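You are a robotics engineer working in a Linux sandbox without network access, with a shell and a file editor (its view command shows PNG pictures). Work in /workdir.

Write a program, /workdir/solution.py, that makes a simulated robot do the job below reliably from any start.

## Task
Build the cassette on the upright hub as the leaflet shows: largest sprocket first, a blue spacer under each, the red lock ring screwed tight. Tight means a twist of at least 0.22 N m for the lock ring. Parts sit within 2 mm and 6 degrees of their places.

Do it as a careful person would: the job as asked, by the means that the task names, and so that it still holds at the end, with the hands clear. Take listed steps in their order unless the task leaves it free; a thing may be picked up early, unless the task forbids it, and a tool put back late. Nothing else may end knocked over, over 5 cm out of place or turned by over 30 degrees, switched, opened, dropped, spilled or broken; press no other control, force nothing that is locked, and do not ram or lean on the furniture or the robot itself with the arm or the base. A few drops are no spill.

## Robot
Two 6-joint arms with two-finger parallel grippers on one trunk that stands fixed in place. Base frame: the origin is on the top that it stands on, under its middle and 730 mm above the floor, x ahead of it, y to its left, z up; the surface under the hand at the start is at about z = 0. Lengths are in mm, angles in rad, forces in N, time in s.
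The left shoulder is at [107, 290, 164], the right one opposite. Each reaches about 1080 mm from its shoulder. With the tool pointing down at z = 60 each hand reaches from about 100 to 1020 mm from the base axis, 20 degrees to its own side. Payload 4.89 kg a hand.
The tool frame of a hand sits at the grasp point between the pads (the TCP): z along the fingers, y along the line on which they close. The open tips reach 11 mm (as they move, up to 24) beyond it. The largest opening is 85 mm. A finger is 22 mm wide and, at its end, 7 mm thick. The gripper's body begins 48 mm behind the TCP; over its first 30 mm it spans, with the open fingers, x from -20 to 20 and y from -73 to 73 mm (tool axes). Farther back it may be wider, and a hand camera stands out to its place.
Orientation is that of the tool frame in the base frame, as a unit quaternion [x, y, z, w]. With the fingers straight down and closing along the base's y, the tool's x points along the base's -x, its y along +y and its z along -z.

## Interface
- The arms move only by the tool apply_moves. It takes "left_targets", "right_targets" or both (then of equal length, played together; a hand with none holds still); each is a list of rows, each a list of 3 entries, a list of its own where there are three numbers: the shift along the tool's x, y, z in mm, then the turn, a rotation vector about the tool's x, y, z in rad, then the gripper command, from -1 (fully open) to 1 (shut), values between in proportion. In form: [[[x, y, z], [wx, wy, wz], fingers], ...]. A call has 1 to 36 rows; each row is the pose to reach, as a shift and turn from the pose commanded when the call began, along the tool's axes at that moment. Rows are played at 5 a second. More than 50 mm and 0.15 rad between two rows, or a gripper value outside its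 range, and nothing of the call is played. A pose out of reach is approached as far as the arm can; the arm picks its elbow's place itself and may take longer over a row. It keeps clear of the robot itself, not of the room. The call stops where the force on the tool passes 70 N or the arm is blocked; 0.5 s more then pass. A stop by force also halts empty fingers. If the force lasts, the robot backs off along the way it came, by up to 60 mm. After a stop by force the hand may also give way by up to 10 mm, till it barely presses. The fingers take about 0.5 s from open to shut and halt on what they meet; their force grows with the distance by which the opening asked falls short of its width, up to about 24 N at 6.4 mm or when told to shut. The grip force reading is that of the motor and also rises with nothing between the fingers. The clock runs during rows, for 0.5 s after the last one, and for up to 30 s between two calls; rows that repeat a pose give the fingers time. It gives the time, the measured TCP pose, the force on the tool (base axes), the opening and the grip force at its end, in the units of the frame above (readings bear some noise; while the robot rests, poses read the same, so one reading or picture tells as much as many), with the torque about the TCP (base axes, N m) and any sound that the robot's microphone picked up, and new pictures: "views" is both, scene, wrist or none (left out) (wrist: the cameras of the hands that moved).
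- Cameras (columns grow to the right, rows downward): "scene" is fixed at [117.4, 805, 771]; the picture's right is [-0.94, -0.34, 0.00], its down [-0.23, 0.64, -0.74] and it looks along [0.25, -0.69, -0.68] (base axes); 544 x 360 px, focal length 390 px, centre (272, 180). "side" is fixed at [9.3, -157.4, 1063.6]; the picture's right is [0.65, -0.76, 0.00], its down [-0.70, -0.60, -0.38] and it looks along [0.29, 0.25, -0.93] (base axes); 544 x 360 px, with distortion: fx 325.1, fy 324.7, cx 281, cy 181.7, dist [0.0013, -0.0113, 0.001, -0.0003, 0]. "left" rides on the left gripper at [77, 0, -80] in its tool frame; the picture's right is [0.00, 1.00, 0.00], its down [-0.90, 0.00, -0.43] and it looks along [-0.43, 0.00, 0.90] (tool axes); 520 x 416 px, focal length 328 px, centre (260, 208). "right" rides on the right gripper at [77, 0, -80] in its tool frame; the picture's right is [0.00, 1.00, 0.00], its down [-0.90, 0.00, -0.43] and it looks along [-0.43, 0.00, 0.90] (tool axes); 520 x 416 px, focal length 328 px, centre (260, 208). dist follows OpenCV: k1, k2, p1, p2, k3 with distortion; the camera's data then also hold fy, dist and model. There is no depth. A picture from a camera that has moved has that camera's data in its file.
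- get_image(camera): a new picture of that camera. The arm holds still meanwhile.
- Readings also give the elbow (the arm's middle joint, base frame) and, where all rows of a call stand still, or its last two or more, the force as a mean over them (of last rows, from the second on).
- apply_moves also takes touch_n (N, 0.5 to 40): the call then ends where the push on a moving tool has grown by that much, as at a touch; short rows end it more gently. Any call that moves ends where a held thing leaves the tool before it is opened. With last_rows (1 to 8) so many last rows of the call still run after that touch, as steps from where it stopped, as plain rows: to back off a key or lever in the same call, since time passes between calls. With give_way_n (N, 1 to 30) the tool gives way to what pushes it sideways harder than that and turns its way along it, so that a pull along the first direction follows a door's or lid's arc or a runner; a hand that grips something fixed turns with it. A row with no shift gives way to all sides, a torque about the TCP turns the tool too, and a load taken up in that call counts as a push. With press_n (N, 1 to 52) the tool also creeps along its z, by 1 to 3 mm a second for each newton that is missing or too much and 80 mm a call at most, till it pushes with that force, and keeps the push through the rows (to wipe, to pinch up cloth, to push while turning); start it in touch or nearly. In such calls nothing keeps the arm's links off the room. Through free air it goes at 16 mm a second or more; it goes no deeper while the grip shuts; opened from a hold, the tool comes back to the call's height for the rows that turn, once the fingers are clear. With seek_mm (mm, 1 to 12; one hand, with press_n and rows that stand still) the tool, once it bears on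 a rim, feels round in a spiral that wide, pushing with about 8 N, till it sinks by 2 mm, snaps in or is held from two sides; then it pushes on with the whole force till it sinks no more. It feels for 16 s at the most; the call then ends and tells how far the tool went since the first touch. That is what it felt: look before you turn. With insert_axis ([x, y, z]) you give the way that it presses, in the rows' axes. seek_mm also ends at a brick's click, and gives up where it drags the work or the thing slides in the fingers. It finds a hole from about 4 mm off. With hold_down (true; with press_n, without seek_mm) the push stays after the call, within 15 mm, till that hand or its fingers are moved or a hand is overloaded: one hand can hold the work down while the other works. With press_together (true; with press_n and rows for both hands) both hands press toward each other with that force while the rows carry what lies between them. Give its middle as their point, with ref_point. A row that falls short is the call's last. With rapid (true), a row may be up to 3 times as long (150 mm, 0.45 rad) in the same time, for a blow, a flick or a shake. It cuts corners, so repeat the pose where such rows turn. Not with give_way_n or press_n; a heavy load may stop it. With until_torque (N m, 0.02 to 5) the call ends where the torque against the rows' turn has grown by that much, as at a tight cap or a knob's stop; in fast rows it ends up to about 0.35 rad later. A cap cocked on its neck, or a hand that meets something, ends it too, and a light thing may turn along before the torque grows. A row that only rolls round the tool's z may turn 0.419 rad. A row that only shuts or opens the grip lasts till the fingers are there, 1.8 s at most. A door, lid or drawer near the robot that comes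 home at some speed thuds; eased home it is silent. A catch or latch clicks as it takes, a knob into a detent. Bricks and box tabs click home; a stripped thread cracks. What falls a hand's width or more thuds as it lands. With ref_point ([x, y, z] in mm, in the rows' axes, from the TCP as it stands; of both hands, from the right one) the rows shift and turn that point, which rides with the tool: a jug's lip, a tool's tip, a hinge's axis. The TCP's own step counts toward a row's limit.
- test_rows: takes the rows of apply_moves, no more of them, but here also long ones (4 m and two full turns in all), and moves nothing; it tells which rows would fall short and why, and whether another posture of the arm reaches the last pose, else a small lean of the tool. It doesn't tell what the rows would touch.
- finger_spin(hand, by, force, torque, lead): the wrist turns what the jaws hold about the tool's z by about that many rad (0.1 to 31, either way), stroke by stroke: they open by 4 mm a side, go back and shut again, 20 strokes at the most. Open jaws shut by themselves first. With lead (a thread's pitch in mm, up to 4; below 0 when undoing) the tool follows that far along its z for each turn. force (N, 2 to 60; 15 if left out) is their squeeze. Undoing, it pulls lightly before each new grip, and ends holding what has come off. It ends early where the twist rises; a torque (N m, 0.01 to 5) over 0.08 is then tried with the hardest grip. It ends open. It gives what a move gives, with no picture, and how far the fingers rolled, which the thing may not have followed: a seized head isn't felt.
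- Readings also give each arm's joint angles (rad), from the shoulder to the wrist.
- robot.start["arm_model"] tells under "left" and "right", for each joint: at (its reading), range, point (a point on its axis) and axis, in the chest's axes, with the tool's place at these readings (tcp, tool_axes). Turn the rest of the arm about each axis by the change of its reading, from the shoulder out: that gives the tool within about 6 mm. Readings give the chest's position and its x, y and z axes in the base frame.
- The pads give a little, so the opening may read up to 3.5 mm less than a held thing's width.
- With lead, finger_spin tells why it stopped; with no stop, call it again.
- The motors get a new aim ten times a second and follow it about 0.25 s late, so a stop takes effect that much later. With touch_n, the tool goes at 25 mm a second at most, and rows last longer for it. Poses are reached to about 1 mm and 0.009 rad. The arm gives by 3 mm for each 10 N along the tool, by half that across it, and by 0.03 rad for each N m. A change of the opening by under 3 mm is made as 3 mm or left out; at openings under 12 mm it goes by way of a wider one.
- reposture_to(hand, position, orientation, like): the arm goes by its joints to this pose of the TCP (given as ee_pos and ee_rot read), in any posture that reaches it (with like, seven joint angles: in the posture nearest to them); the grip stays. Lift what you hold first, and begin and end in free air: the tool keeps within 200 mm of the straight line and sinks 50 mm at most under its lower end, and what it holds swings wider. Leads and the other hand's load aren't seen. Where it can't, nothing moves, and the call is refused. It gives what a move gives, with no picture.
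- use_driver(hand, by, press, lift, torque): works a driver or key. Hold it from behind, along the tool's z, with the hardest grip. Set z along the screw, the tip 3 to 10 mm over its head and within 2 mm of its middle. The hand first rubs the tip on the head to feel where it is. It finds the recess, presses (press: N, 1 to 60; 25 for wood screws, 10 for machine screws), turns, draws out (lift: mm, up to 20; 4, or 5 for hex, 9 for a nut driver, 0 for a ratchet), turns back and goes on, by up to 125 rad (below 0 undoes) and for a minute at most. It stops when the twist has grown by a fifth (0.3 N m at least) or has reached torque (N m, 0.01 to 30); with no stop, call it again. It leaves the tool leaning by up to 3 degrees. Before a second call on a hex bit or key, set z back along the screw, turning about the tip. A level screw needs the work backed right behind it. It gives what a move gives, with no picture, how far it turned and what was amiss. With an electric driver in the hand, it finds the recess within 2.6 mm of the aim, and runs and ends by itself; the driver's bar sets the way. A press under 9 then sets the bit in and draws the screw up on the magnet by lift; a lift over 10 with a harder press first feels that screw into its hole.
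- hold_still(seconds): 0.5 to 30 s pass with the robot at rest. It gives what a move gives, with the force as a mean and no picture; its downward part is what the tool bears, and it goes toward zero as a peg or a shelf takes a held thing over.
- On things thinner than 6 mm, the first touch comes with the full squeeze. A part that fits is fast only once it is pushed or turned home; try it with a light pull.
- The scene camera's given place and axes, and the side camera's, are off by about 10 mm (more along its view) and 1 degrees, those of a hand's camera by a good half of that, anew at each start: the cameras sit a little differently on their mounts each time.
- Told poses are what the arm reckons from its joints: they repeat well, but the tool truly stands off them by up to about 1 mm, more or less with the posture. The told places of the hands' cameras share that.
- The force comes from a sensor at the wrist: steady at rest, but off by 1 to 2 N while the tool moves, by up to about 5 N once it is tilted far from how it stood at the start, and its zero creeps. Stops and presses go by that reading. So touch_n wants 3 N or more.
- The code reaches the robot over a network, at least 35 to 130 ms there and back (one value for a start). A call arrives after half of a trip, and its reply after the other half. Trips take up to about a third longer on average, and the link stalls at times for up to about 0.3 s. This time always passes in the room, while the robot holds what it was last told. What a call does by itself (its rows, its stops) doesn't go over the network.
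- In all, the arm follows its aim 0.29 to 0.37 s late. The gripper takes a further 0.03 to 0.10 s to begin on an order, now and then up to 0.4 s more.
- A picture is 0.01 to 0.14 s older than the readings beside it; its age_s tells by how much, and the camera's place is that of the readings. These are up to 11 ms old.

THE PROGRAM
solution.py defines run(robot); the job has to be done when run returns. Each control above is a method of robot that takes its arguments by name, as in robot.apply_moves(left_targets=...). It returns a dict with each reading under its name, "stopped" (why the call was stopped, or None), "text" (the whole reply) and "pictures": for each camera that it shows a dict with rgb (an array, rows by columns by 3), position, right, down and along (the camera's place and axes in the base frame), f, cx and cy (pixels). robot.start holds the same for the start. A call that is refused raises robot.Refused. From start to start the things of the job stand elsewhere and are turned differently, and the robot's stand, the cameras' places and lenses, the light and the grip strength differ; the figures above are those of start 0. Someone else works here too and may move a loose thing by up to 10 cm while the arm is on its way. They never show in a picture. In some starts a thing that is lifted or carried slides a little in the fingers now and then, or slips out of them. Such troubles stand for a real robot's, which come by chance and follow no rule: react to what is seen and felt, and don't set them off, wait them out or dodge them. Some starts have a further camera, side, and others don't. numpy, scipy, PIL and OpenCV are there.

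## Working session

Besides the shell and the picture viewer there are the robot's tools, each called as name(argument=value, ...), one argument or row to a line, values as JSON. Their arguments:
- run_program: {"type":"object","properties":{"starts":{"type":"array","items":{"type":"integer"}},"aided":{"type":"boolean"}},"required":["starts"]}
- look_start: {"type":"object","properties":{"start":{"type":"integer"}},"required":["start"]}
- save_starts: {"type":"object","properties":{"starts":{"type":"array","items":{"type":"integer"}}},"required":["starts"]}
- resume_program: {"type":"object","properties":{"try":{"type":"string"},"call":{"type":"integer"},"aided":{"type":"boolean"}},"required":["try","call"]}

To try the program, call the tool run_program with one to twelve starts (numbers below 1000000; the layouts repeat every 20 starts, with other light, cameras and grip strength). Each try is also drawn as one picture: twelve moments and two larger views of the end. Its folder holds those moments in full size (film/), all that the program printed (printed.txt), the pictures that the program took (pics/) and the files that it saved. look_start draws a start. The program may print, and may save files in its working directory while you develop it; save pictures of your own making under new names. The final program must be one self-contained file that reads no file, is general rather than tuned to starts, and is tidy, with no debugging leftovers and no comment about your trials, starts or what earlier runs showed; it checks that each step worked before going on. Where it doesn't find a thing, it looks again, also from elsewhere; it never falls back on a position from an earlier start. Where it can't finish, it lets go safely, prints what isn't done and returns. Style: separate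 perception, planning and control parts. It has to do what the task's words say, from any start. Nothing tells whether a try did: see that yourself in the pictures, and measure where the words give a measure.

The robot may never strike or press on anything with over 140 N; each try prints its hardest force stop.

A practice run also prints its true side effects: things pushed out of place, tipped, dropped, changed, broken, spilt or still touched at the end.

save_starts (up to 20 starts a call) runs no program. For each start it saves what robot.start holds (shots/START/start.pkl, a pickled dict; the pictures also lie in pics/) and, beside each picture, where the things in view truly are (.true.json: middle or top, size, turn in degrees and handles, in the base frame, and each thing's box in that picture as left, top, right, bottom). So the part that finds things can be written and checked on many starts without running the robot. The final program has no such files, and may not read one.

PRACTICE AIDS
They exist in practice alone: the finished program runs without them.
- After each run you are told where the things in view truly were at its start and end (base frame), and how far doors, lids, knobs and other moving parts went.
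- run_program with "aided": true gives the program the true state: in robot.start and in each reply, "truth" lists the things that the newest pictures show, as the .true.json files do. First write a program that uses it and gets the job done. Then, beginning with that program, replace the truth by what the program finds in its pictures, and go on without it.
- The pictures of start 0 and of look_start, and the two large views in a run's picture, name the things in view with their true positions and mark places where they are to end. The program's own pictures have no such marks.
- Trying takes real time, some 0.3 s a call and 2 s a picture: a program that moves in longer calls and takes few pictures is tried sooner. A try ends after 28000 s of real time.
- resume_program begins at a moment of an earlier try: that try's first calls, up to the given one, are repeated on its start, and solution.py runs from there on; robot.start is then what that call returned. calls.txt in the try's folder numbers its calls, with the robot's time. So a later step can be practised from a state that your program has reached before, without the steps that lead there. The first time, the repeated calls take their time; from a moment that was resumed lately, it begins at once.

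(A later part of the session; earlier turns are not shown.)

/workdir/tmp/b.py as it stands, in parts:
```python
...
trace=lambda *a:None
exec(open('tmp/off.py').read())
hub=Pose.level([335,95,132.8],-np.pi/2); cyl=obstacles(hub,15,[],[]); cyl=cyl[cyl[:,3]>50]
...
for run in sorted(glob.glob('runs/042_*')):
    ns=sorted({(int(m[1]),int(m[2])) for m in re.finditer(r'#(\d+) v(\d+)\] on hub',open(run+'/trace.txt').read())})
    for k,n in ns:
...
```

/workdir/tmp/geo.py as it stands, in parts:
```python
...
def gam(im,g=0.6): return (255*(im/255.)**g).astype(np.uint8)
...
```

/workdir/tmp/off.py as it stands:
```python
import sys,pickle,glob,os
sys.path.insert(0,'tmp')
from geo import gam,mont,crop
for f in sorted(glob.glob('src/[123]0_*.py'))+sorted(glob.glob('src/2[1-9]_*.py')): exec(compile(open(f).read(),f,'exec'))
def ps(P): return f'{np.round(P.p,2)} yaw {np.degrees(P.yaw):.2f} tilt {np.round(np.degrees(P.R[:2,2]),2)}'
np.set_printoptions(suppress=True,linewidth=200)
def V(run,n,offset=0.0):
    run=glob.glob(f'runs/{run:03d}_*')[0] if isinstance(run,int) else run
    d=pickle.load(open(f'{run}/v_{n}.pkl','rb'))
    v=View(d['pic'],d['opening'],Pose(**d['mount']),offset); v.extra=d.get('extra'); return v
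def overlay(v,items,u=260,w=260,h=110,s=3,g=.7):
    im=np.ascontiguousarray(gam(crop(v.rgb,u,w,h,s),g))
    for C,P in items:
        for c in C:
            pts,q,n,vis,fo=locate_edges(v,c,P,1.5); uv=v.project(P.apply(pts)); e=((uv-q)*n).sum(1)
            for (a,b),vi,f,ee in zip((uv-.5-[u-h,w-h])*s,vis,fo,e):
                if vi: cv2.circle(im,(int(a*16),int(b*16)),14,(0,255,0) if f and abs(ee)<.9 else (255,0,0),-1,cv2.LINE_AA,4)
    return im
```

run_program(
  starts=[30,31,32,28],
)

```text
start 30: the program ran to its end; ended at 1967 s after 1008 calls; force stops 0; side effects: none; picture: runs/044_start30/film.png
truly, at the start (base frame, mm): cassette spacer middle [220.0, 235.0, 26.0], turned -90.0 degrees; eighteen tooth sprocket middle [417.0, -40.0, 25.0], turned -90.0 degrees; cassette spacer middle [220.0, 325.0, 26.0], turned -90.0 degrees; seventeen tooth sprocket middle [213.0, -145.0, 25.0], turned -73.0 degrees; cassette spacer middle [220.0, 415.0, 26.0], turned -90.0 degrees; sixteen tooth sprocket middle [417.0, -250.0, 25.0], turned -56.0 degrees; cassette spacer middle [315.0, 235.0, 26.0], turned -90.0 degrees; fifteen tooth sprocket middle [315.0, -145.0, 25.0], turned -39.0 degrees; cassette spacer middle [315.0, 325.0, 26.0], turned -90.0 degrees; fourteen tooth sprocket middle [417.0, -145.0, 25.0], turned -22.0 degrees; cassette spacer middle [315.0, 415.0, 26.0], turned -90.0 degrees; thirteen tooth sprocket middle [213.0, -40.0, 25.0], turned -5.0 degrees; cassette spacer middle [410.0, 235.0, 26.0], turned -90.0 degrees; twelve tooth sprocket middle [315.0, -250.0, 25.0], turned 12.0 degrees; cassette spacer middle [410.0, 325.0, 26.0], turned -90.0 degrees; eleven tooth sprocket middle [315.0, -40.0, 25.0], turned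 29.0 degrees
truly, at the end (base frame, mm): cassette spacer middle [220.0, 235.0, 26.0], turned -90.0 degrees; eighteen tooth sprocket middle [329.0, 111.0, 122.0], turned -148.0 degrees; cassette spacer middle [220.0, 325.0, 26.0], turned -90.0 degrees; seventeen tooth sprocket middle [213.0, -145.0, 25.0], turned -73.0 degrees; cassette spacer middle [335.0, 95.0, 98.0], turned -100.0 degrees; sixteen tooth sprocket middle [417.0, -250.0, 25.0], turned -56.0 degrees; cassette spacer middle [315.0, 235.0, 26.0], turned -90.0 degrees; fifteen tooth sprocket middle [315.0, -145.0, 25.0], turned -39.0 degrees; cassette spacer middle [315.0, 325.0, 26.0], turned -90.0 degrees; fourteen tooth sprocket middle [417.0, -145.0, 25.0], turned -22.0 degrees; cassette spacer middle [315.0, 415.0, 26.0], turned -90.0 degrees; thirteen tooth sprocket middle [213.0, -40.0, 25.0], turned -5.0 degrees; cassette spacer middle [410.0, 235.0, 26.0], turned -90.0 degrees; twelve tooth sprocket middle [315.0, -250.0, 25.0], turned 12.0 degrees; cassette spacer middle [410.0, 325.0, 26.0], turned -90.0 degrees; eleven tooth sprocket middle [315.0, -40.0, 25.0], turned 29.0 degrees
Trying again: the 18-tooth sprocket is not in the fingers as it was.
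Trying again: no 18-tooth sprocket is to be seen.
Trying again: no 18-tooth sprocket is to be seen.
Trying again: no 18-tooth sprocket is to be seen.
Trying again: no 18-tooth sprocket is to be seen.
Trying again: no 18-tooth sprocket is to be seen.
Trying again: no 18-tooth sprocket is to be seen.
Trying again: no 18-tooth sprocket is to be seen.
Trying again: no 18-tooth sprocket is to be seen.
Trying again: no 18-tooth sprocket is to be seen.
Trying again: no 18-tooth sprocket is to be seen.
Trying again: no 18-tooth sprocket is to be seen.
Trying again: no 18-tooth sprocket is to be seen.
Trying again: no 18-tooth sprocket is to be seen.
Not done (the 18-tooth sprocket would not go on): not on the hub: 18-tooth sprocket, spacer, 17-tooth sprocket, spacer, 16-tooth sprocket, spacer, 15-tooth sprocket, spacer, 14-tooth sprocket, spacer, 13-tooth sprocket, spacer, 12-tooth sprocket, spacer, 11-tooth sprocket, lock ring; the lock ring is not known to be tight.

start 31: the program ran to its end; ended at 1194 s after 943 calls; force stops 0; side effects: none; picture: runs/044_start31/film.png
truly, at the start (base frame, mm): cassette spacer middle [220.0, 235.0, 26.0], turned -90.0 degrees; eighteen tooth sprocket middle [417.0, -40.0, 25.0], turned -90.0 degrees; cassette spacer middle [220.0, 325.0, 26.0], turned -90.0 degrees; cassette spacer middle [220.0, 415.0, 26.0], turned -90.0 degrees; sixteen tooth sprocket middle [417.0, -250.0, 25.0], turned -56.0 degrees; cassette spacer middle [315.0, 235.0, 26.0], turned -90.0 degrees; fifteen tooth sprocket middle [315.0, -145.0, 25.0], turned -39.0 degrees; cassette spacer middle [315.0, 325.0, 26.0], turned -90.0 degrees; fourteen tooth sprocket middle [417.0, -145.0, 25.0], turned -22.0 degrees; cassette spacer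 middle [315.0, 415.0, 26.0], turned -90.0 degrees; thirteen tooth sprocket middle [213.0, -40.0, 25.0], turned -5.0 degrees; cassette spacer middle [410.0, 235.0, 26.0], turned -90.0 degrees; twelve tooth sprocket middle [315.0, -250.0, 25.0], turned 12.0 degrees; cassette spacer middle [410.0, 325.0, 26.0], turned -90.0 degrees; eleven tooth sprocket middle [315.0, -40.0, 25.0], turned 29.0 degrees; lock ring middle [325.0, 464.0, 17.0], turned 96.0 degrees
truly, at the end (base frame, mm): cassette spacer middle [335.0, 95.0, 102.0], turned -101.0 degrees; eighteen tooth sprocket middle [335.0, 95.0, 100.0], turned -51.0 degrees; cassette spacer middle [357.0, 65.0, 37.0], turned 173.0 degrees; seventeen tooth sprocket middle [335.0, 95.0, 105.0], turned -90.0 degrees; cassette spacer middle [335.0, 95.0, 97.0], turned -112.0 degrees; sixteen tooth sprocket middle [335.0, 95.0, 110.0], turned -90.0 degrees; cassette spacer middle [315.0, 237.0, 26.0], turned -85.0 degrees; fifteen tooth sprocket middle [315.0, -145.0, 25.0], turned -39.0 degrees; cassette spacer middle [337.0, 30.0, 28.0], turned 132.0 degrees; fourteen tooth sprocket middle [417.0, -145.0, 25.0], turned -22.0 degrees; cassette spacer middle [335.0, 95.0, 107.0], turned -100.0 degrees; thirteen tooth sprocket middle [213.0, -40.0, 25.0], turned -5.0 degrees; cassette spacer middle [410.0, 235.0, 26.0], turned -90.0 degrees; twelve tooth sprocket middle [315.0, -250.0, 25.0], turned 12.0 degrees; cassette spacer middle [410.0, 325.0, 26.0], turned -90.0 degrees; eleven tooth sprocket middle [315.0, -40.0, 25.0], turned 29.0 degrees
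Trying again: the 18-tooth sprocket is not in the fingers as it was.
Trying again: the 18-tooth sprocket had to be drawn away from the hub first.
The fingers missed the 18-tooth sprocket.
The fingers missed the 18-tooth sprocket.
Trying again: the spacer is not in the fingers as it was.
Trying again: the 17-tooth sprocket is not in the fingers as it was.
Trying again: the spacer is not in the fingers as it was.
Trying again: the 16-tooth sprocket is not in the fingers as it was.
Trying again: the left hand did not get through (stopped in row 9 (left hand): the held thing left the tool; the commanded pose is now the measured one).
The fingers missed the 16-tooth sprocket.
The fingers missed the 16-tooth sprocket.
The fingers missed the 16-tooth sprocket.
The fingers missed the 16-tooth sprocket.
The fingers missed the 16-tooth sprocket.
The fingers missed the 16-tooth sprocket.
The cassette is built and the lock ring is tight.

start 32: the program ran to its end; ended at 1285 s after 791 calls; force stops 0; side effects: none; picture: runs/044_start32/film.png
truly, at the start (base frame, mm): cassette spacer middle [220.0, 235.0, 26.0], turned -90.0 degrees; eighteen tooth sprocket middle [417.0, -40.0, 25.0], turned -90.0 degrees; cassette spacer middle [220.0, 325.0, 26.0], turned -90.0 degrees; seventeen tooth sprocket middle [213.0, -145.0, 25.0], turned -73.0 degrees; cassette spacer middle [220.0, 415.0, 26.0], turned -90.0 degrees; sixteen tooth sprocket middle [417.0, -250.0, 25.0], turned -56.0 degrees; cassette spacer middle [315.0, 235.0, 26.0], turned -90.0 degrees; fifteen tooth sprocket middle [315.0, -145.0, 25.0], turned -39.0 degrees; cassette spacer middle [315.0, 325.0, 26.0], turned -90.0 degrees; fourteen tooth sprocket middle [417.0, -145.0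, 25.0], turned -22.0 degrees; cassette spacer middle [315.0, 415.0, 26.0], turned -90.0 degrees; thirteen tooth sprocket middle [213.0, -40.0, 25.0], turned -5.0 degrees; cassette spacer middle [410.0, 235.0, 26.0], turned -90.0 degrees; twelve tooth sprocket middle [315.0, -250.0, 25.0], turned 12.0 degrees; cassette spacer middle [410.0, 325.0, 26.0], turned -90.0 degrees; eleven tooth sprocket middle [315.0, -40.0, 25.0], turned 29.0 degrees
truly, at the end (base frame, mm): cassette spacer middle [335.0, 95.0, 102.0], turned -100.0 degrees; eighteen tooth sprocket middle [335.0, 95.0, 100.0], turned -90.0 degrees; cassette spacer middle [278.0, -2.0, 14.0], turned 177.0 degrees; seventeen tooth sprocket middle [316.0, 84.0, 123.0], turned -78.0 degrees; cassette spacer middle [335.0, 95.0, 97.0], turned -102.0 degrees; sixteen tooth sprocket middle [417.0, -250.0, 25.0], turned -56.0 degrees; cassette spacer middle [315.0, 235.0, 26.0], turned -90.0 degrees; fifteen tooth sprocket middle [315.0, -145.0, 25.0], turned -39.0 degrees; cassette spacer middle [315.0, 325.0, 26.0], turned -90.0 degrees; fourteen tooth sprocket middle [417.0, -145.0, 25.0], turned -22.0 degrees; cassette spacer middle [315.0, 415.0, 26.0], turned -90.0 degrees; thirteen tooth sprocket middle [213.0, -40.0, 25.0], turned -5.0 degrees; cassette spacer middle [410.0, 235.0, 26.0], turned -90.0 degrees; twelve tooth sprocket middle [315.0, -250.0, 25.0], turned 12.0 degrees; cassette spacer middle [410.0, 325.0, 26.0], turned -90.0 degrees; eleven tooth sprocket middle [315.0, -46.0, 25.0], turned 28.0 degrees
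Trying again: the 18-tooth sprocket is not in the fingers as it was.
The fingers missed the 18-tooth sprocket.
Trying again: the spacer is not in the fingers as it was.
Trying again: the 17-tooth sprocket is not in the fingers as it was.
Trying again: the hub is not where it was.
Trying again: no 17-tooth sprocket is to be seen.
Trying again: the hub is not where it was.
Trying again: no 17-tooth sprocket is to be seen.
Trying again: the hub is not where it was.
Trying again: no 17-tooth sprocket is to be seen.
Trying again: the hub is not where it was.
Trying again: no 17-tooth sprocket is to be seen.
Trying again: the hub is not where it was.
Trying again: no 17-tooth sprocket is to be seen.
Trying again: the hub is not where it was.
Trying again: no 17-tooth sprocket is to be seen.
Trying again: the hub is not where it was.
Not done (the 17-tooth sprocket would not go on): not on the hub: 17-tooth sprocket, spacer, 16-tooth sprocket, spacer, 15-tooth sprocket, spacer, 14-tooth sprocket, spacer, 13-tooth sprocket, spacer, 12-tooth sprocket, spacer, 11-tooth sprocket, lock ring; the lock ring is not known to be tight.

start 28: the program ran to its end; ended at 4246 s after 2424 calls; force stops 0; side effects: none; picture: runs/044_start28/film.png
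truly, at the start (base frame, mm): cassette spacer middle [270.0, 185.0, 26.0], turned -90.0 degrees; eighteen tooth sprocket middle [467.0, -90.0, 25.0], turned -90.0 degrees; cassette spacer middle [270.0, 275.0, 26.0], turned -90.0 degrees; seventeen tooth sprocket middle [263.0, -195.0, 25.0], turned -73.0 degrees; cassette spacer middle [270.0, 365.0, 26.0], turned -90.0 degrees; sixteen tooth sprocket middle [467.0, -300.0, 25.0], turned -56.0 degrees; cassette spacer middle [365.0, 185.0, 26.0], turned -90.0 degrees; fifteen tooth sprocket middle [365.0, -195.0, 25.0], turned -39.0 degrees; cassette spacer middle [365.0, 275.0, 26.0], turned -90.0 degrees; fourteen tooth sprocket middle [467.0, -195.0, 25.0], turned -22.0 degrees; cassette spacer middle [365.0, 365.0, 26.0], turned -90.0 degrees; thirteen tooth sprocket middle [263.0, -90.0, 25.0], turned -5.0 degrees; cassette spacer middle [460.0, 185.0, 26.0], turned -90.0 degrees; twelve tooth sprocket middle [365.0, -300.0, 25.0], turned 12.0 degrees; cassette spacer middle [460.0, 275.0, 26.0], turned -90.0 degrees; eleven tooth sprocket middle [365.0, -90.0, 25.0], turned 29.0 degrees
truly, at the end (base frame, mm): cassette spacer middle [381.0, 45.0, 98.0], turned -103.0 degrees; eighteen tooth sprocket middle [472.0, 3.0, 13.0], turned -100.0 degrees; cassette spacer middle [270.0, 275.0, 26.0], turned -90.0 degrees; seventeen tooth sprocket middle [263.0, -195.0, 25.0], turned -73.0 degrees; cassette spacer middle [270.0, 365.0, 26.0], turned -90.0 degrees; sixteen tooth sprocket middle [467.0, -300.0, 25.0], turned -56.0 degrees; cassette spacer middle [365.0, 185.0, 26.0], turned -90.0 degrees; fifteen tooth sprocket middle [365.0, -195.0, 25.0], turned -39.0 degrees; cassette spacer middle [365.0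, 275.0, 26.0], turned -90.0 degrees; fourteen tooth sprocket middle [467.0, -195.0, 25.0], turned -22.0 degrees; cassette spacer middle [365.0, 365.0, 26.0], turned -90.0 degrees; thirteen tooth sprocket middle [263.0, -90.0, 25.0], turned -5.0 degrees; cassette spacer middle [460.0, 185.0, 26.0], turned -90.0 degrees; twelve tooth sprocket middle [365.0, -300.0, 25.0], turned 12.0 degrees; cassette spacer middle [460.0, 275.0, 26.0], turned -90.0 degrees; eleven tooth sprocket middle [365.0, -90.0, 25.0], turned 29.0 degrees
fingers missed the 18-tooth sprocket.
The fingers missed the 18-tooth sprocket.
The fingers missed the 18-tooth sprocket.
The fingers missed the 18-tooth sprocket.
The fingers missed the 18-tooth sprocket.
The fingers missed the 18-tooth sprocket.
The fingers missed the 18-tooth sprocket.
The fingers missed the 18-tooth sprocket.
Trying again: the right hand did not get through (stopped in row 4 (right hand): the held thing left the tool; the commanded pose is now the measured one).
The fingers missed the 18-tooth sprocket.
The fingers missed the 18-tooth sprocket.
The fingers missed the 18-tooth sprocket.
The fingers missed the 18-tooth sprocket.
The fingers missed the 18-tooth sprocket.
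The fingers missed the 18-tooth sprocket.
The fingers missed the 18-tooth sprocket.
The fingers missed the 18-tooth sprocket.
The fingers missed the 18-tooth sprocket.
The fingers missed the 18-tooth sprocket.
Trying again: the 18-tooth sprocket is not in the fingers as it was.
The fingers missed the 18-tooth sprocket.
The fingers missed the 18-tooth sprocket.
The fingers missed the 18-tooth sprocket.
The fingers missed the 18-tooth sprocket.
The fingers missed the 18-tooth sprocket.
The fingers missed the 18-tooth sprocket.
The fingers missed the 18-tooth sprocket.
The fingers missed the 18-tooth sprocket.
The fingers missed the 18-tooth sprocket.
The fingers missed the 18-tooth sprocket.
The fingers missed the 18-tooth sprocket.
The fingers missed the 18-tooth sprocket.
Trying again: the fingers keep missing the 18-tooth sprocket.
The fingers missed the 18-tooth sprocket.
Trying again: something is in the way to the 18-tooth sprocket.
The fingers missed the 18-tooth sprocket.
The fingers missed the 18-tooth sprocket.
The fingers missed the 18-tooth sprocket.
The fingers missed the 18-tooth sprocket.
The fingers missed the 18-tooth sprocket.
The fingers missed the 18-tooth sprocket.
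The fingers missed the 18-tooth sprocket.
The fingers missed the 18-tooth sprocket.
The fingers missed the 18-tooth sprocket.
The fingers missed the 18-tooth sprocket.
The fingers missed the 18-tooth sprocket.
Trying again: something is in the way to the 18-tooth sprocket.
Not done (the 18-tooth sprocket would not go on): not on the hub: 18-tooth sprocket, spacer, 17-tooth sprocket, spacer, 16-tooth sprocket, spacer, 15-tooth sprocket, spacer, 14-tooth sprocket, spacer, 13-tooth sprocket, spacer, 12-tooth sprocket, spacer, 11-tooth sprocket, lock ring; the lock ring is not known to be tight.
```

```bash
cd /workdir; for s in 30 31 32 28; do grep -h -E "DROP|hook|dragged" runs/044_start$s/trace.txt | cut -c1-130; done; grep -E "pick|grip|TROUB" runs/044_start28/trace.txt | cut -c1-112 | sed -n '5,44p'; cat > tmp/a.py <<'E'
import re
trace=lambda *a:None
exec(open('tmp/off.py').read())
ims=[]
def first(s,pat,k=0): return [int(m[1]) for m in re.finditer(r'v(\d+)\] '+pat,open(f'runs/044_start{s}/trace.txt').read())][k]
a=first(30,'TROUBLE'); b=first(32,'TROUBLE the hub'); 
for s,n in ((30,a+1),(30,a+2),(30,a+4),(32,b-1),(32,b),(32,b+3),(28,first(28,'pick 18',1)),(28,first(28,'pick 18',12)),(28,first(28,'pick 18',-3))):
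    v=V(f'runs/044_start{s}',n); im=np.ascontiguousarray(gam(v.rgb,.7)); cv2.putText(im,f'{s}:{n}',(5,20),0,.6,(255,255,0),2); ims.append(im)
im=np.vstack([np.hstack(ims[k:k+3]) for k in (0,3,6)])
cv2.imwrite('tmp/a2.png',im[...,::-1])
E
python tmp/a.py
```

```text
[166 #1 v24] DROP top 18-tooth sprocket [331.  99. 160.]
[167 #1 v24] DROP foot 18-tooth sprocket [322. 162. 165.]
[236 #1 v33] hook [321.5, 163.0, 25.1] y-9.8 t[0.3, 0.3] [ 0.2  0.6 -0.3] [-0.1 -0.5 -0.4] [ 0. 26. -0.]
[238 #1 v33] dragged [ 0.7 26.  -0.9] [ 0.5 -0.5 -0.5]
[438 #2 v54] DROP foot spacer [356.  56. 166.]
[562 #3 v70] DROP foot 17-tooth sprocket [305. 154. 164.]
[688 #4 v86] DROP foot spacer [331.  44. 166.]
[823 #5 v103] DROP foot 16-tooth sprocket [310. 155. 165.]
[163 #1 v24] DROP foot 18-tooth sprocket [368.  41. 165.]
[316 #2 v43] DROP foot spacer [323.  52. 165.]
[431 #3 v59] DROP top 17-tooth sprocket [331.  92. 159.]
[156 #1 v24] DROP top 18-tooth sprocket [385.  42. 150.]
[161 #1 v25] TROUBLE the 18-tooth sprocket is not in the fingers as it was
[204 #1 v32] pick 18-tooth sprocket [479.3, -27.1, 13.1] y-25.4 t[0.0, 0.0] hand 25 0.0
[210 #1 v32] grip 73.3 bite 0.8 [0.1 1.6 2.3] [-0.5 -1.8 -5.5]
[224 #1 v34] pick 18-tooth sprocket [481.2, -30.4, 13.4] y-146.3 t[0.0, 0.0] hand 44 0.0
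[230 #1 v34] grip 74.4 bite 0.3 [-0.8 -0.6  7.9] [-0.9 -0.7 -4.6]
[244 #1 v36] pick 18-tooth sprocket [480.0, -28.6, 13.2] y-145.4 t[0.0, 0.0] hand 31 0.0
[250 #1 v36] grip 79.3 bite 1.2 [0.4 0.5 1.5] [ 0.  -0.9 -4.7]
[251 #1 v36] TROUBLE the right hand did not get through (stopped in row 4 (right hand): the held thing left the 
[291 #1 v43] pick 18-tooth sprocket [480.7, -28.5, 13.1] y-105.5 t[0.0, 0.0] hand 18 0.0
[297 #1 v43] grip 73.6 bite -0.6 [ 0.6 -0.3  1.8] [-0.4  0.1 -5.6]
[311 #1 v45] pick 18-tooth sprocket [479.7, -24.7, 13.2] y-145.1 t[0.0, 0.0] hand 32 0.0
[317 #1 v45] grip 73.6 bite -1.0 [0.1 1.  2.9] [-0.7 -0.1 -6.2]
[331 #1 v47] pick 18-tooth sprocket [480.3, -24.6, 12.6] y14.8 t[0.0, 0.0] hand 38 0.0
[337 #1 v47] grip 74.4 bite 0.2 [-0.7  0.1  3.6] [-1.  -0.6 -5.3]
[353 #1 v49] pick 18-tooth sprocket [482.9, -27.8, 13.8] y-65.8 t[0.0, 0.0] hand 51 0.0
[359 #1 v49] grip 73.3 bite 0.1 [1.1 0.6 1.6] [ 0.  -0.2 -5.8]
[376 #1 v51] pick 18-tooth sprocket [483.1, -27.5, 13.1] y-145.8 t[0.0, 0.0] hand -56 0.22
[383 #1 v51] grip 73.6 bite 1.9 [-1.   0.5 -0.6] [ 0.5  0.2 -7.3]
[397 #1 v53] pick 18-tooth sprocket [482.8, -27.5, 12.9] y174.1 t[0.0, 0.0] hand -49 0.22
[402 #1 v53] grip 73.3 bite 0.1 [-0.9  0.7  0.5] [ 0.1  0.7 -7.7]
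[419 #1 v55] pick 18-tooth sprocket [482.5, -26.9, 13.8] y-65.9 t[0.0, 0.0] hand 4 0.0
[423 #1 v55] grip 73.3 bite -7.1 [ 0.5 -0.2 -0.1] [  0.6   0.  -11.4]
[439 #1 v57] pick 18-tooth sprocket [482.8, -26.9, 13.1] y-105.9 t[0.0, 0.0] hand 57 0.0
[444 #1 v57] grip 73.3 bite -3.9 [ 0.   0.2 -0.3] [ 0.2 -0.5 -8.2]
[459 #1 v59] pick 18-tooth sprocket [482.8, -26.8, 13.3] y14.0 t[0.0, 0.0] hand 111 0.0
[465 #1 v59] grip 73.6 bite 0.8 [1.  0.6 1.8] [-0.5 -0.2 -5.2]
[498 #1 v62] pick 18-tooth sprocket [480.8, -27.1, 12.9] y174.5 t[0.0, 0.0] hand -62 0.22
[505 #1 v62] grip 74.9 bite -0.1 [0.3 0.7 4.8] [ 0.9 -0.4 -6.5]
[522 #1 v64] pick 18-tooth sprocket [480.4, -27.1, 13.4] y-25.7 t[0.0, 0.0] hand 11 0.0
[526 #1 v64] grip 73.3 bite -7.3 [-0.3  0.2 -0.1] [ -0.3   0.  -11.7]
[542 #1 v66] pick 18-tooth sprocket [480.4, -27.0, 13.3] y134.4 t[0.0, 0.0] hand -42 0.22
[548 #1 v66] grip 74.4 bite 1.1 [-0.4 -0.5  5. ] [ 0.4  0.9 -6.7]
[551 #1 v66] TROUBLE the fingers keep missing the 18-tooth sprocket
[705 #1 v88] pick 18-tooth sprocket [480.8, -26.1, 13.2] y174.7 t[0.0, 0.0] hand -9 0.22
[710 #1 v88] grip 72.8 bite -6.0 [0.6 0.  0. ] [  2.6  -0.2 -12.4]
[747 #1 v91] pick 18-tooth sprocket [480.8, -25.8, 13.1] y54.7 t[0.0, 0.0] hand 145 0.0
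[752 #1 v91] grip 73.3 bite -7.6 [ 0.3  0.6 -0.7] [  0.6   0.9 -11.9]
[770 #1 v93] pick 18-tooth sprocket [480.6, -26.0, 13.1] y14.7 t[0.0, 0.0] hand -15 0.22
[775 #1 v93] grip 73.3 bite -7.6 [0.5 0.4 0.5] [  3.4   0.5 -13.9]
[801 #1 v96] pick 18-tooth sprocket [480.6, -26.2, 13.0] y-145.3 t[0.0, 0.0] hand -2 0.22
```

View /workdir/tmp/a2.png

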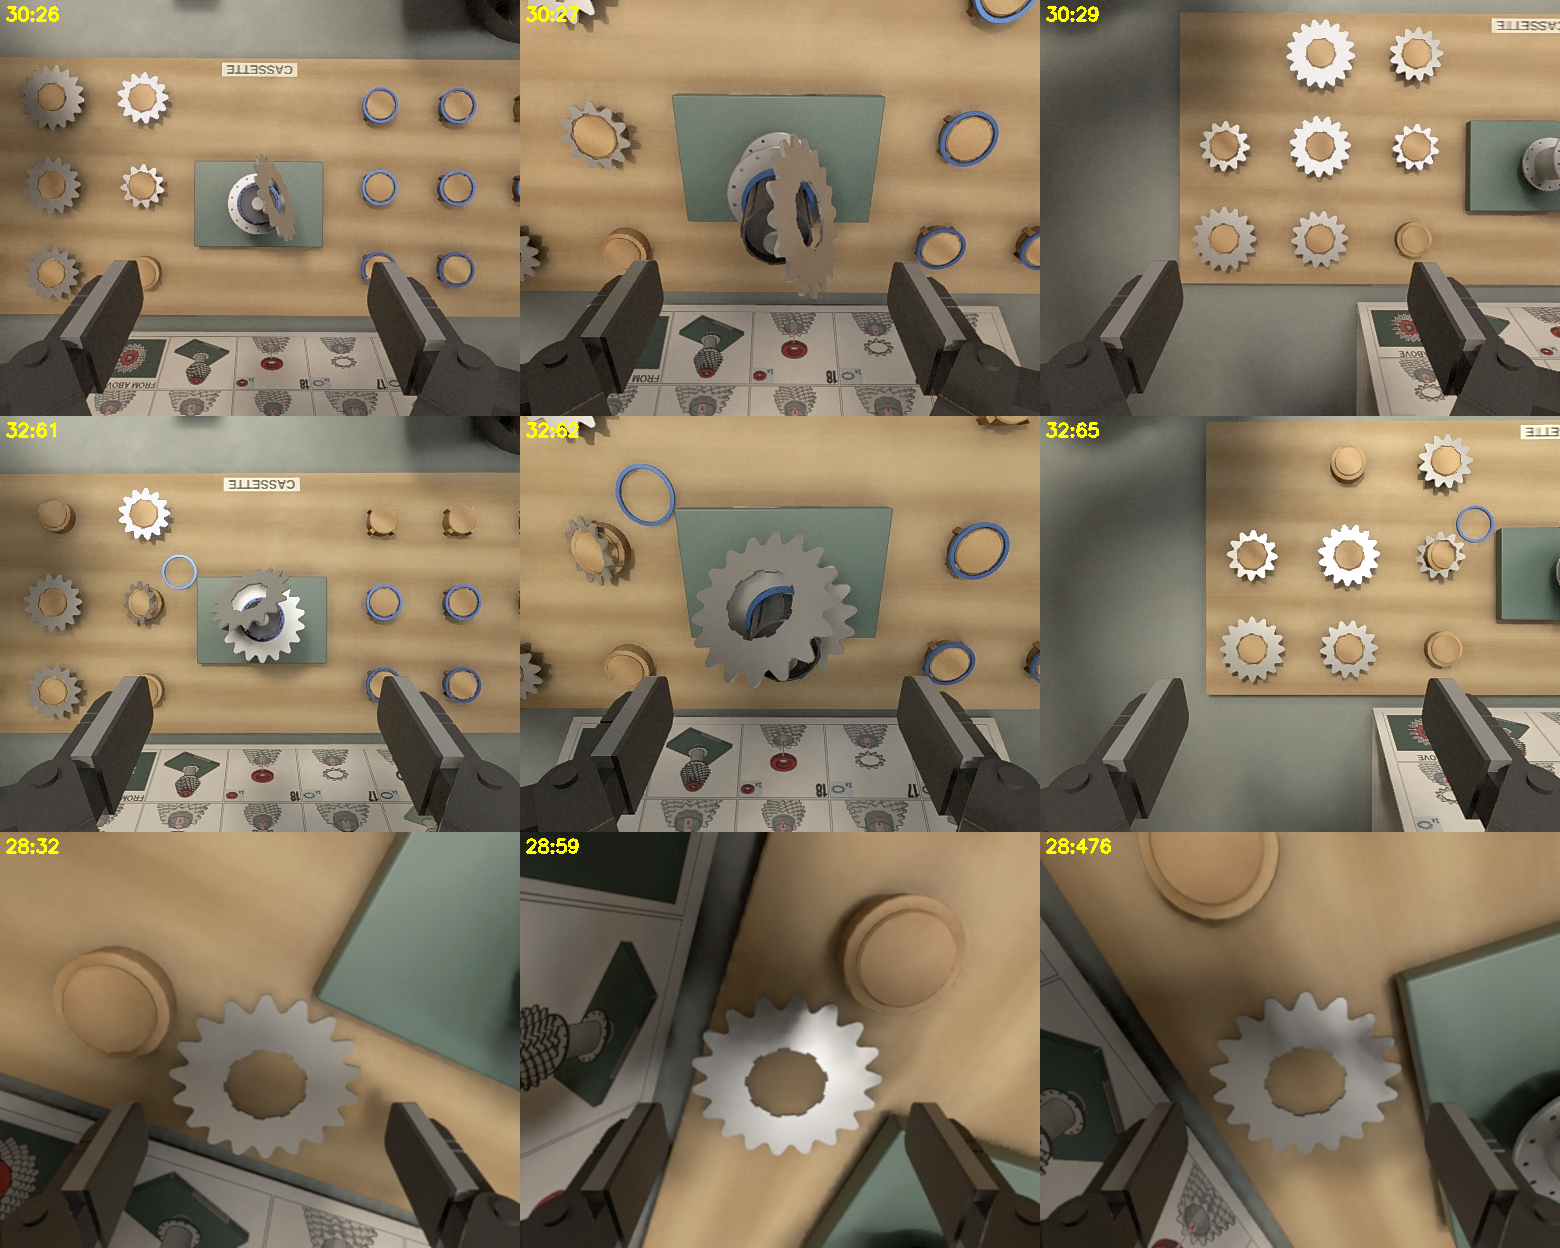

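```bash
cd /workdir; cat > tmp/stat.py <<'E'
import re,glob,collections
import numpy as np
S=collections.defaultdict(lambda:[0,0]); B=collections.defaultdict(lambda:[0,0])
for f in sorted(glob.glob('runs/03[5-9]_*/trace.txt')+glob.glob('runs/04*/trace.txt')):
    L=open(f).read().split('\n'); pick=None
    for i,l in enumerate(L):
        m=re.search(r'pick (.*?) \[(.*?), (.*?), (.*?)\] y(\S+) t\[(.*?), (.*?)\] hand (\S+) (\S+)',l)
        if m: pick=m
        g=re.search(r'^\[(\d+).*grip (\S+) bite (\S+) \[(.*?)\] \[(.*?)\]',l)
        if g and pick:
            last=(g,pick); n=pick[1][:2]
            if n.isdigit(): w=2*(6.35/np.sin(np.pi/int(n))+1.9)
            else: w=40.9 if n=='sp' else 40
            ok=float(g[2])>w-1.2; flat=float(pick[4])<16.5 and pick[6]=='0.0' and pick[7]=='0.0'
            if flat and float(pick[9])==0 and float(g[3])>-2:
                S[n][0]+=ok; S[n][1]+=1
                if n.isdigit() and n!='18': fz=float(g[4].split()[2]); k=int(min(max(fz,0),9)//3); B[k][0]+=ok; B[k][1]+=1
        if 'stop' in l and 'held thing left' in l and 'TROUBLE' not in l:
            g,p=last; t=int(re.search(r'\[(\d+)',l)[1]); print(f[5:-10],p[1][:8],'from',p[2],p[3],p[4],'bite',g[3],'after',t-int(g[1]),'s at',re.search(r'stop \w+ (\[.*?\])',l)[1])
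print(dict(sorted(S.items())),dict(B))
E
python tmp/stat.py
```

```text
038_start28 spacer from 270.7 185.1 24.8 bite 5.1 after 54 s at [320.1, 141.6, 34.2]
038_start30 17-tooth from 213.4 -144.9 25.4 bite 4.1 after 49 s at [256.5, -72.2, 27.7]
038_start30 spacer from 283.6 353.0 13.7 bite 1.7 after 22 s at [286.2, 351.5, 36.6]
038_start30 spacer from 280.8 354.3 14.0 bite 2.0 after 24 s at [283.9, 350.9, 37.7]
038_start31 16-tooth from 390.0 20.1 23.3 bite 2.8 after 2 s at [415.2, 2.0, 186.9]
038_start33 16-tooth from 416.9 -250.3 25.4 bite 4.7 after 150 s at [403.0, 34.1, 39.1]
042_start3 17-tooth from 212.6 -145.0 25.5 bite 4.5 after 2 s at [212.0, -144.8, 144.2]
042_start3013 11-tooth from 315.2 -39.6 24.5 bite 4.0 after 4 s at [335.3, -6.1, 192.8]
042_start5 18-tooth from 416.9 -41.0 26.1 bite 4.3 after 2 s at [416.7, -41.1, 165.9]
042_start5 17-tooth from 212.5 -146.1 25.6 bite 3.8 after 2 s at [212.3, -146.4, 188.2]
043_start28 15-tooth from 414.9 -1.9 36.0 bite 4.3 after 86 s at [264.9, 44.3, 30.4]
043_start28 15-tooth from 414.9 -1.9 36.0 bite 4.3 after 88 s at [264.8, 44.4, 31.4]
043_start28 15-tooth from 263.7 45.2 13.5 bite 1.1 after 21 s at [264.8, 40.1, 31.7]
043_start28 15-tooth from 265.0 38.2 13.1 bite 0.7 after 21 s at [265.1, 38.6, 29.7]
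043_start28 spacer from 534.3 209.6 16.1 bite 7.2 after 6 s at [405.1, 41.3, 182.1]
043_start32 11-tooth from 321.5 -37.2 24.7 bite 3.5 after 58 s at [313.4, 1.2, 43.0]
043_start33 13-tooth from 365.9 49.5 27.2 bite 1.3 after 23 s at [367.9, 47.4, 48.1]
043_start33 13-tooth from 365.7 49.7 27.2 bite 1.1 after 22 s at [368.3, 47.4, 48.4]
043_start33 13-tooth from 365.5 50.2 26.9 bite 0.8 after 33 s at [368.0, 48.0, 49.2]
043_start33 13-tooth from 366.4 51.7 27.1 bite 1.2 after 23 s at [369.4, 47.3, 49.6]
043_start33 13-tooth from 366.0 53.2 27.1 bite 1.6 after 43 s at [368.4, 50.3, 49.0]
043_start33 13-tooth from 362.7 55.7 27.5 bite 1.5 after 536 s at [369.0, 49.2, 48.7]
043_start34 spacer from 372.7 141.1 27.4 bite 1.5 after 22 s at [374.6, 144.3, 51.2]
043_start34 spacer from 371.6 139.2 28.4 bite 2.5 after 2 s at [379.2, 145.8, 97.3]
043_start34 12-tooth from 314.6 -250.3 25.3 bite 5.3 after 51 s at [365.4, -36.3, 34.6]
043_start34 12-tooth from 364.4 -38.2 13.4 bite 0.5 after 22 s at [364.4, -39.5, 33.7]
043_start34 11-tooth from 355.4 -24.8 13.3 bite 1.3 after 22 s at [356.5, -25.9, 35.2]
043_start34 11-tooth from 356.8 -29.2 12.9 bite 1.0 after 7 s at [336.1, 94.8, 169.6]
044_start28 18-tooth from 467.2 -90.2 25.2 bite 4.4 after 56 s at [480.3, -27.8, 26.4]
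044_start28 18-tooth from 467.2 -90.2 25.2 bite 4.4 after 58 s at [480.6, -28.5, 28.0]
044_start28 18-tooth from 479.3 -27.1 13.1 bite 0.8 after 20 s at [482.4, -30.3, 27.4]
044_start28 18-tooth from 480.0 -28.6 13.2 bite 1.2 after 1 s at [479.7, -29.0, 36.3]
044_start28 18-tooth from 480.0 -28.6 13.2 bite 1.2 after 46 s at [481.0, -28.3, 27.6]
044_start28 18-tooth from 480.0 -28.6 13.2 bite 1.2 after 47 s at [481.0, -28.3, 28.1]
044_start28 18-tooth from 480.7 -28.5 13.1 bite -0.6 after 19 s at [480.0, -24.7, 27.9]
044_start28 18-tooth from 479.7 -24.7 13.2 bite -1.0 after 20 s at [481.5, -24.5, 27.4]
044_start28 18-tooth from 480.3 -24.6 12.6 bite 0.2 after 21 s at [483.0, -28.2, 27.4]
044_start28 18-tooth from 480.3 -24.6 12.6 bite 0.2 after 22 s at [483.1, -28.0, 29.0]
044_start28 18-tooth from 482.9 -27.8 13.8 bite 0.1 after 24 s at [485.2, -30.3, 29.5]
044_start28 18-tooth from 483.1 -27.5 13.1 bite 1.9 after 18 s at [485.2, -29.7, 28.6]
044_start28 18-tooth from 483.1 -27.5 13.1 bite 1.9 after 19 s at [485.9, -30.0, 29.6]
044_start28 18-tooth from 482.8 -26.9 13.1 bite -3.9 after 20 s at [483.0, -26.3, 26.6]
044_start28 18-tooth from 482.8 -26.9 13.1 bite -3.9 after 21 s at [482.8, -26.2, 28.0]
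044_start28 18-tooth from 482.8 -26.8 13.3 bite 0.8 after 40 s at [481.8, -29.9, 28.6]
044_start28 18-tooth from 480.4 -27.1 13.4 bite -7.3 after 21 s at [482.9, -28.3, 27.9]
044_start28 18-tooth from 480.8 -25.9 12.9 bite -12.4 after 23 s at [481.3, -25.3, 27.5]
044_start28 18-tooth from 481.5 -27.5 13.2 bite 4.0 after 24 s at [481.3, -19.8, 28.1]
044_start28 18-tooth from 481.8 -20.5 13.1 bite -9.7 after 24 s at [481.4, -20.0, 27.7]
044_start28 18-tooth from 481.7 -20.6 13.1 bite -0.6 after 20 s at [480.2, -18.3, 26.8]
044_start28 18-tooth from 480.0 -18.4 13.5 bite 0.4 after 19 s at [480.0, -17.7, 27.9]
044_start28 18-tooth from 480.0 -18.4 13.5 bite 0.4 after 21 s at [480.7, -18.3, 28.1]
044_start28 18-tooth from 482.4 -19.9 13.9 bite -0.3 after 21 s at [483.3, -19.1, 27.7]
044_start28 18-tooth from 482.4 -19.9 13.9 bite -0.3 after 23 s at [483.8, -18.7, 28.7]
044_start28 18-tooth from 483.1 -19.9 13.1 bite -0.9 after 22 s at [486.0, -18.5, 29.5]
044_start28 18-tooth from 482.3 -18.5 13.0 bite 0.6 after 19 s at [485.0, -17.0, 27.3]
044_start28 18-tooth from 482.7 -15.9 13.0 bite 1.4 after 166 s at [484.9, -16.6, 29.1]
044_start28 18-tooth from 481.9 -14.0 13.3 bite 1.0 after 1 s at [482.9, -15.4, 36.9]
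044_start28 18-tooth from 481.9 -14.0 13.3 bite 1.0 after 153 s at [484.2, -15.3, 28.1]
044_start28 18-tooth from 481.2 -13.1 13.2 bite 0.8 after 23 s at [480.0, -13.0, 26.4]
044_start28 18-tooth from 479.1 -14.0 12.3 bite -11.0 after 20 s at [479.5, -13.5, 27.7]
044_start28 18-tooth from 479.9 -14.8 13.2 bite -9.7 after 21 s at [480.1, -15.2, 27.4]
044_start28 18-tooth from 479.9 -14.8 13.2 bite -9.7 after 23 s at [480.5, -15.0, 30.3]
044_start28 18-tooth from 480.8 -18.0 13.3 bite -7.7 after 27 s at [480.7, -17.6, 28.2]
044_start28 18-tooth from 480.1 -15.1 13.4 bite -9.7 after 19 s at [480.3, -14.4, 26.4]
044_start28 18-tooth from 480.1 -15.1 13.4 bite -9.7 after 21 s at [480.3, -14.7, 28.0]
044_start28 18-tooth from 480.1 -15.2 13.5 bite 1.3 after 19 s at [477.6, -11.4, 28.1]
044_start28 18-tooth from 480.1 -15.2 13.5 bite 1.3 after 21 s at [478.1, -11.4, 27.4]
044_start28 18-tooth from 477.8 -12.3 13.3 bite -1.1 after 166 s at [478.5, -11.6, 25.0]
044_start28 18-tooth from 478.4 -11.8 12.2 bite 0.9 after 1 s at [479.2, -11.1, 30.2]
044_start28 18-tooth from 478.4 -11.8 12.2 bite 0.9 after 154 s at [478.8, -11.3, 27.0]
044_start28 18-tooth from 478.3 -11.4 12.9 bite -0.4 after 21 s at [481.6, -11.9, 28.8]
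044_start28 18-tooth from 478.5 -11.6 13.2 bite 0.2 after 20 s at [481.6, -9.9, 28.4]
044_start28 18-tooth from 478.5 -11.6 13.2 bite 0.2 after 22 s at [482.0, -9.7, 30.9]
044_start28 18-tooth from 478.6 -11.1 12.9 bite 0.2 after 22 s at [481.5, -11.6, 28.3]
044_start28 18-tooth from 478.6 -11.1 12.9 bite 0.2 after 23 s at [482.1, -11.8, 29.2]
044_start28 18-tooth from 478.3 -10.5 12.3 bite -0.3 after 19 s at [481.5, -10.3, 28.9]
044_start28 18-tooth from 478.4 -9.4 13.3 bite 0.0 after 22 s at [482.3, -9.7, 33.0]
044_start28 18-tooth from 478.5 -9.2 13.3 bite 0.5 after 22 s at [481.9, -10.5, 32.6]
044_start28 18-tooth from 478.1 -9.0 13.3 bite 1.2 after 34 s at [481.6, -10.1, 29.3]
044_start28 18-tooth from 476.0 -9.5 13.4 bite 1.5 after 2 s at [480.2, -9.2, 38.0]
044_start28 18-tooth from 474.9 -8.9 13.2 bite 1.1 after 25 s at [480.6, -8.9, 31.7]
044_start28 18-tooth from 474.0 -9.1 13.3 bite 2.3 after 27 s at [472.6, -9.0, 27.9]
044_start28 18-tooth from 472.9 -9.0 13.2 bite -0.3 after 19 s at [475.7, -11.7, 26.8]
044_start28 18-tooth from 472.9 -9.0 13.2 bite -0.3 after 21 s at [476.4, -12.2, 28.5]
044_start28 18-tooth from 474.6 -11.6 13.7 bite 0.8 after 21 s at [478.3, -14.6, 25.8]
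044_start28 18-tooth from 474.6 -11.6 13.7 bite 0.8 after 22 s at [478.4, -14.4, 28.2]
044_start28 18-tooth from 474.9 -16.3 13.3 bite 1.1 after 19 s at [475.6, -14.4, 26.4]
044_start28 18-tooth from 474.9 -16.3 13.3 bite 1.1 after 21 s at [476.5, -15.4, 29.3]
044_start28 18-tooth from 475.0 -15.3 13.1 bite 0.9 after 21 s at [474.8, -10.2, 26.7]
044_start28 18-tooth from 474.5 -11.7 13.1 bite 0.1 after 22 s at [477.0, -11.4, 29.0]
044_start28 18-tooth from 474.5 -11.7 13.1 bite 0.1 after 24 s at [477.5, -11.4, 29.0]
044_start28 18-tooth from 473.5 -10.2 13.1 bite -0.1 after 23 s at [475.5, -11.4, 28.0]
044_start28 18-tooth from 473.1 -9.8 13.0 bite 0.8 after 20 s at [475.3, -11.3, 28.3]
044_start28 18-tooth from 473.1 -9.8 13.0 bite 0.8 after 21 s at [475.6, -11.1, 29.2]
044_start28 18-tooth from 472.4 -9.9 13.1 bite 0.6 after 20 s at [477.2, -9.0, 30.0]
044_start28 18-tooth from 472.4 -9.9 13.1 bite 0.6 after 21 s at [477.7, -8.8, 30.5]
044_start28 18-tooth from 471.7 -9.5 13.4 bite 1.3 after 19 s at [477.3, -9.2, 30.1]
044_start28 18-tooth from 470.9 -9.1 13.5 bite -11.5 after 23 s at [475.7, -10.6, 29.4]
044_start28 18-tooth from 470.7 -8.9 13.7 bite 1.1 after 20 s at [475.3, -12.0, 31.0]
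044_start28 18-tooth from 470.7 -8.9 13.7 bite 1.1 after 22 s at [475.1, -11.8, 29.9]
044_start28 18-tooth from 470.3 -7.7 13.0 bite -11.9 after 178 s at [470.5, -7.0, 29.0]
044_start28 18-tooth from 470.2 -7.7 13.3 bite -1.5 after 38 s at [472.6, -8.7, 26.7]
044_start28 18-tooth from 470.2 -7.7 13.3 bite -1.5 after 40 s at [472.8, -8.6, 28.0]
044_start28 18-tooth from 475.6 -4.7 12.9 bite -10.3 after 23 s at [477.2, -5.0, 28.5]
044_start28 18-tooth from 472.9 -0.9 13.2 bite -19.1 after 24 s at [473.4, 0.0, 26.7]
044_start28 18-tooth from 472.9 -0.9 13.2 bite -19.1 after 26 s at [473.4, 1.0, 28.2]
044_start28 18-tooth from 472.6 -0.9 13.2 bite 0.7 after 25 s at [474.8, 3.9, 28.6]
044_start28 18-tooth from 472.6 -0.9 13.2 bite 0.7 after 26 s at [474.9, 4.1, 29.2]
044_start31 18-tooth from 416.6 -40.0 25.0 bite 4.2 after 164 s at [321.9, 179.9, 37.8]
044_start31 16-tooth from 320.0 219.7 25.1 bite 3.8 after 2 s at [334.8, 185.1, 178.9]
{'11': [np.int64(2), 10], '12': [np.int64(1), 7], '14': [np.int64(1), 1], '15': [np.int64(1), 5], '17': [np.int64(1), 1], '18': [np.int64(3), 35], 'sp': [11, 11]} {2: [np.int64(3), 10], 0: [np.int64(0), 4], 3: [np.int64(1), 8], 1: [np.int64(2), 2]}
```

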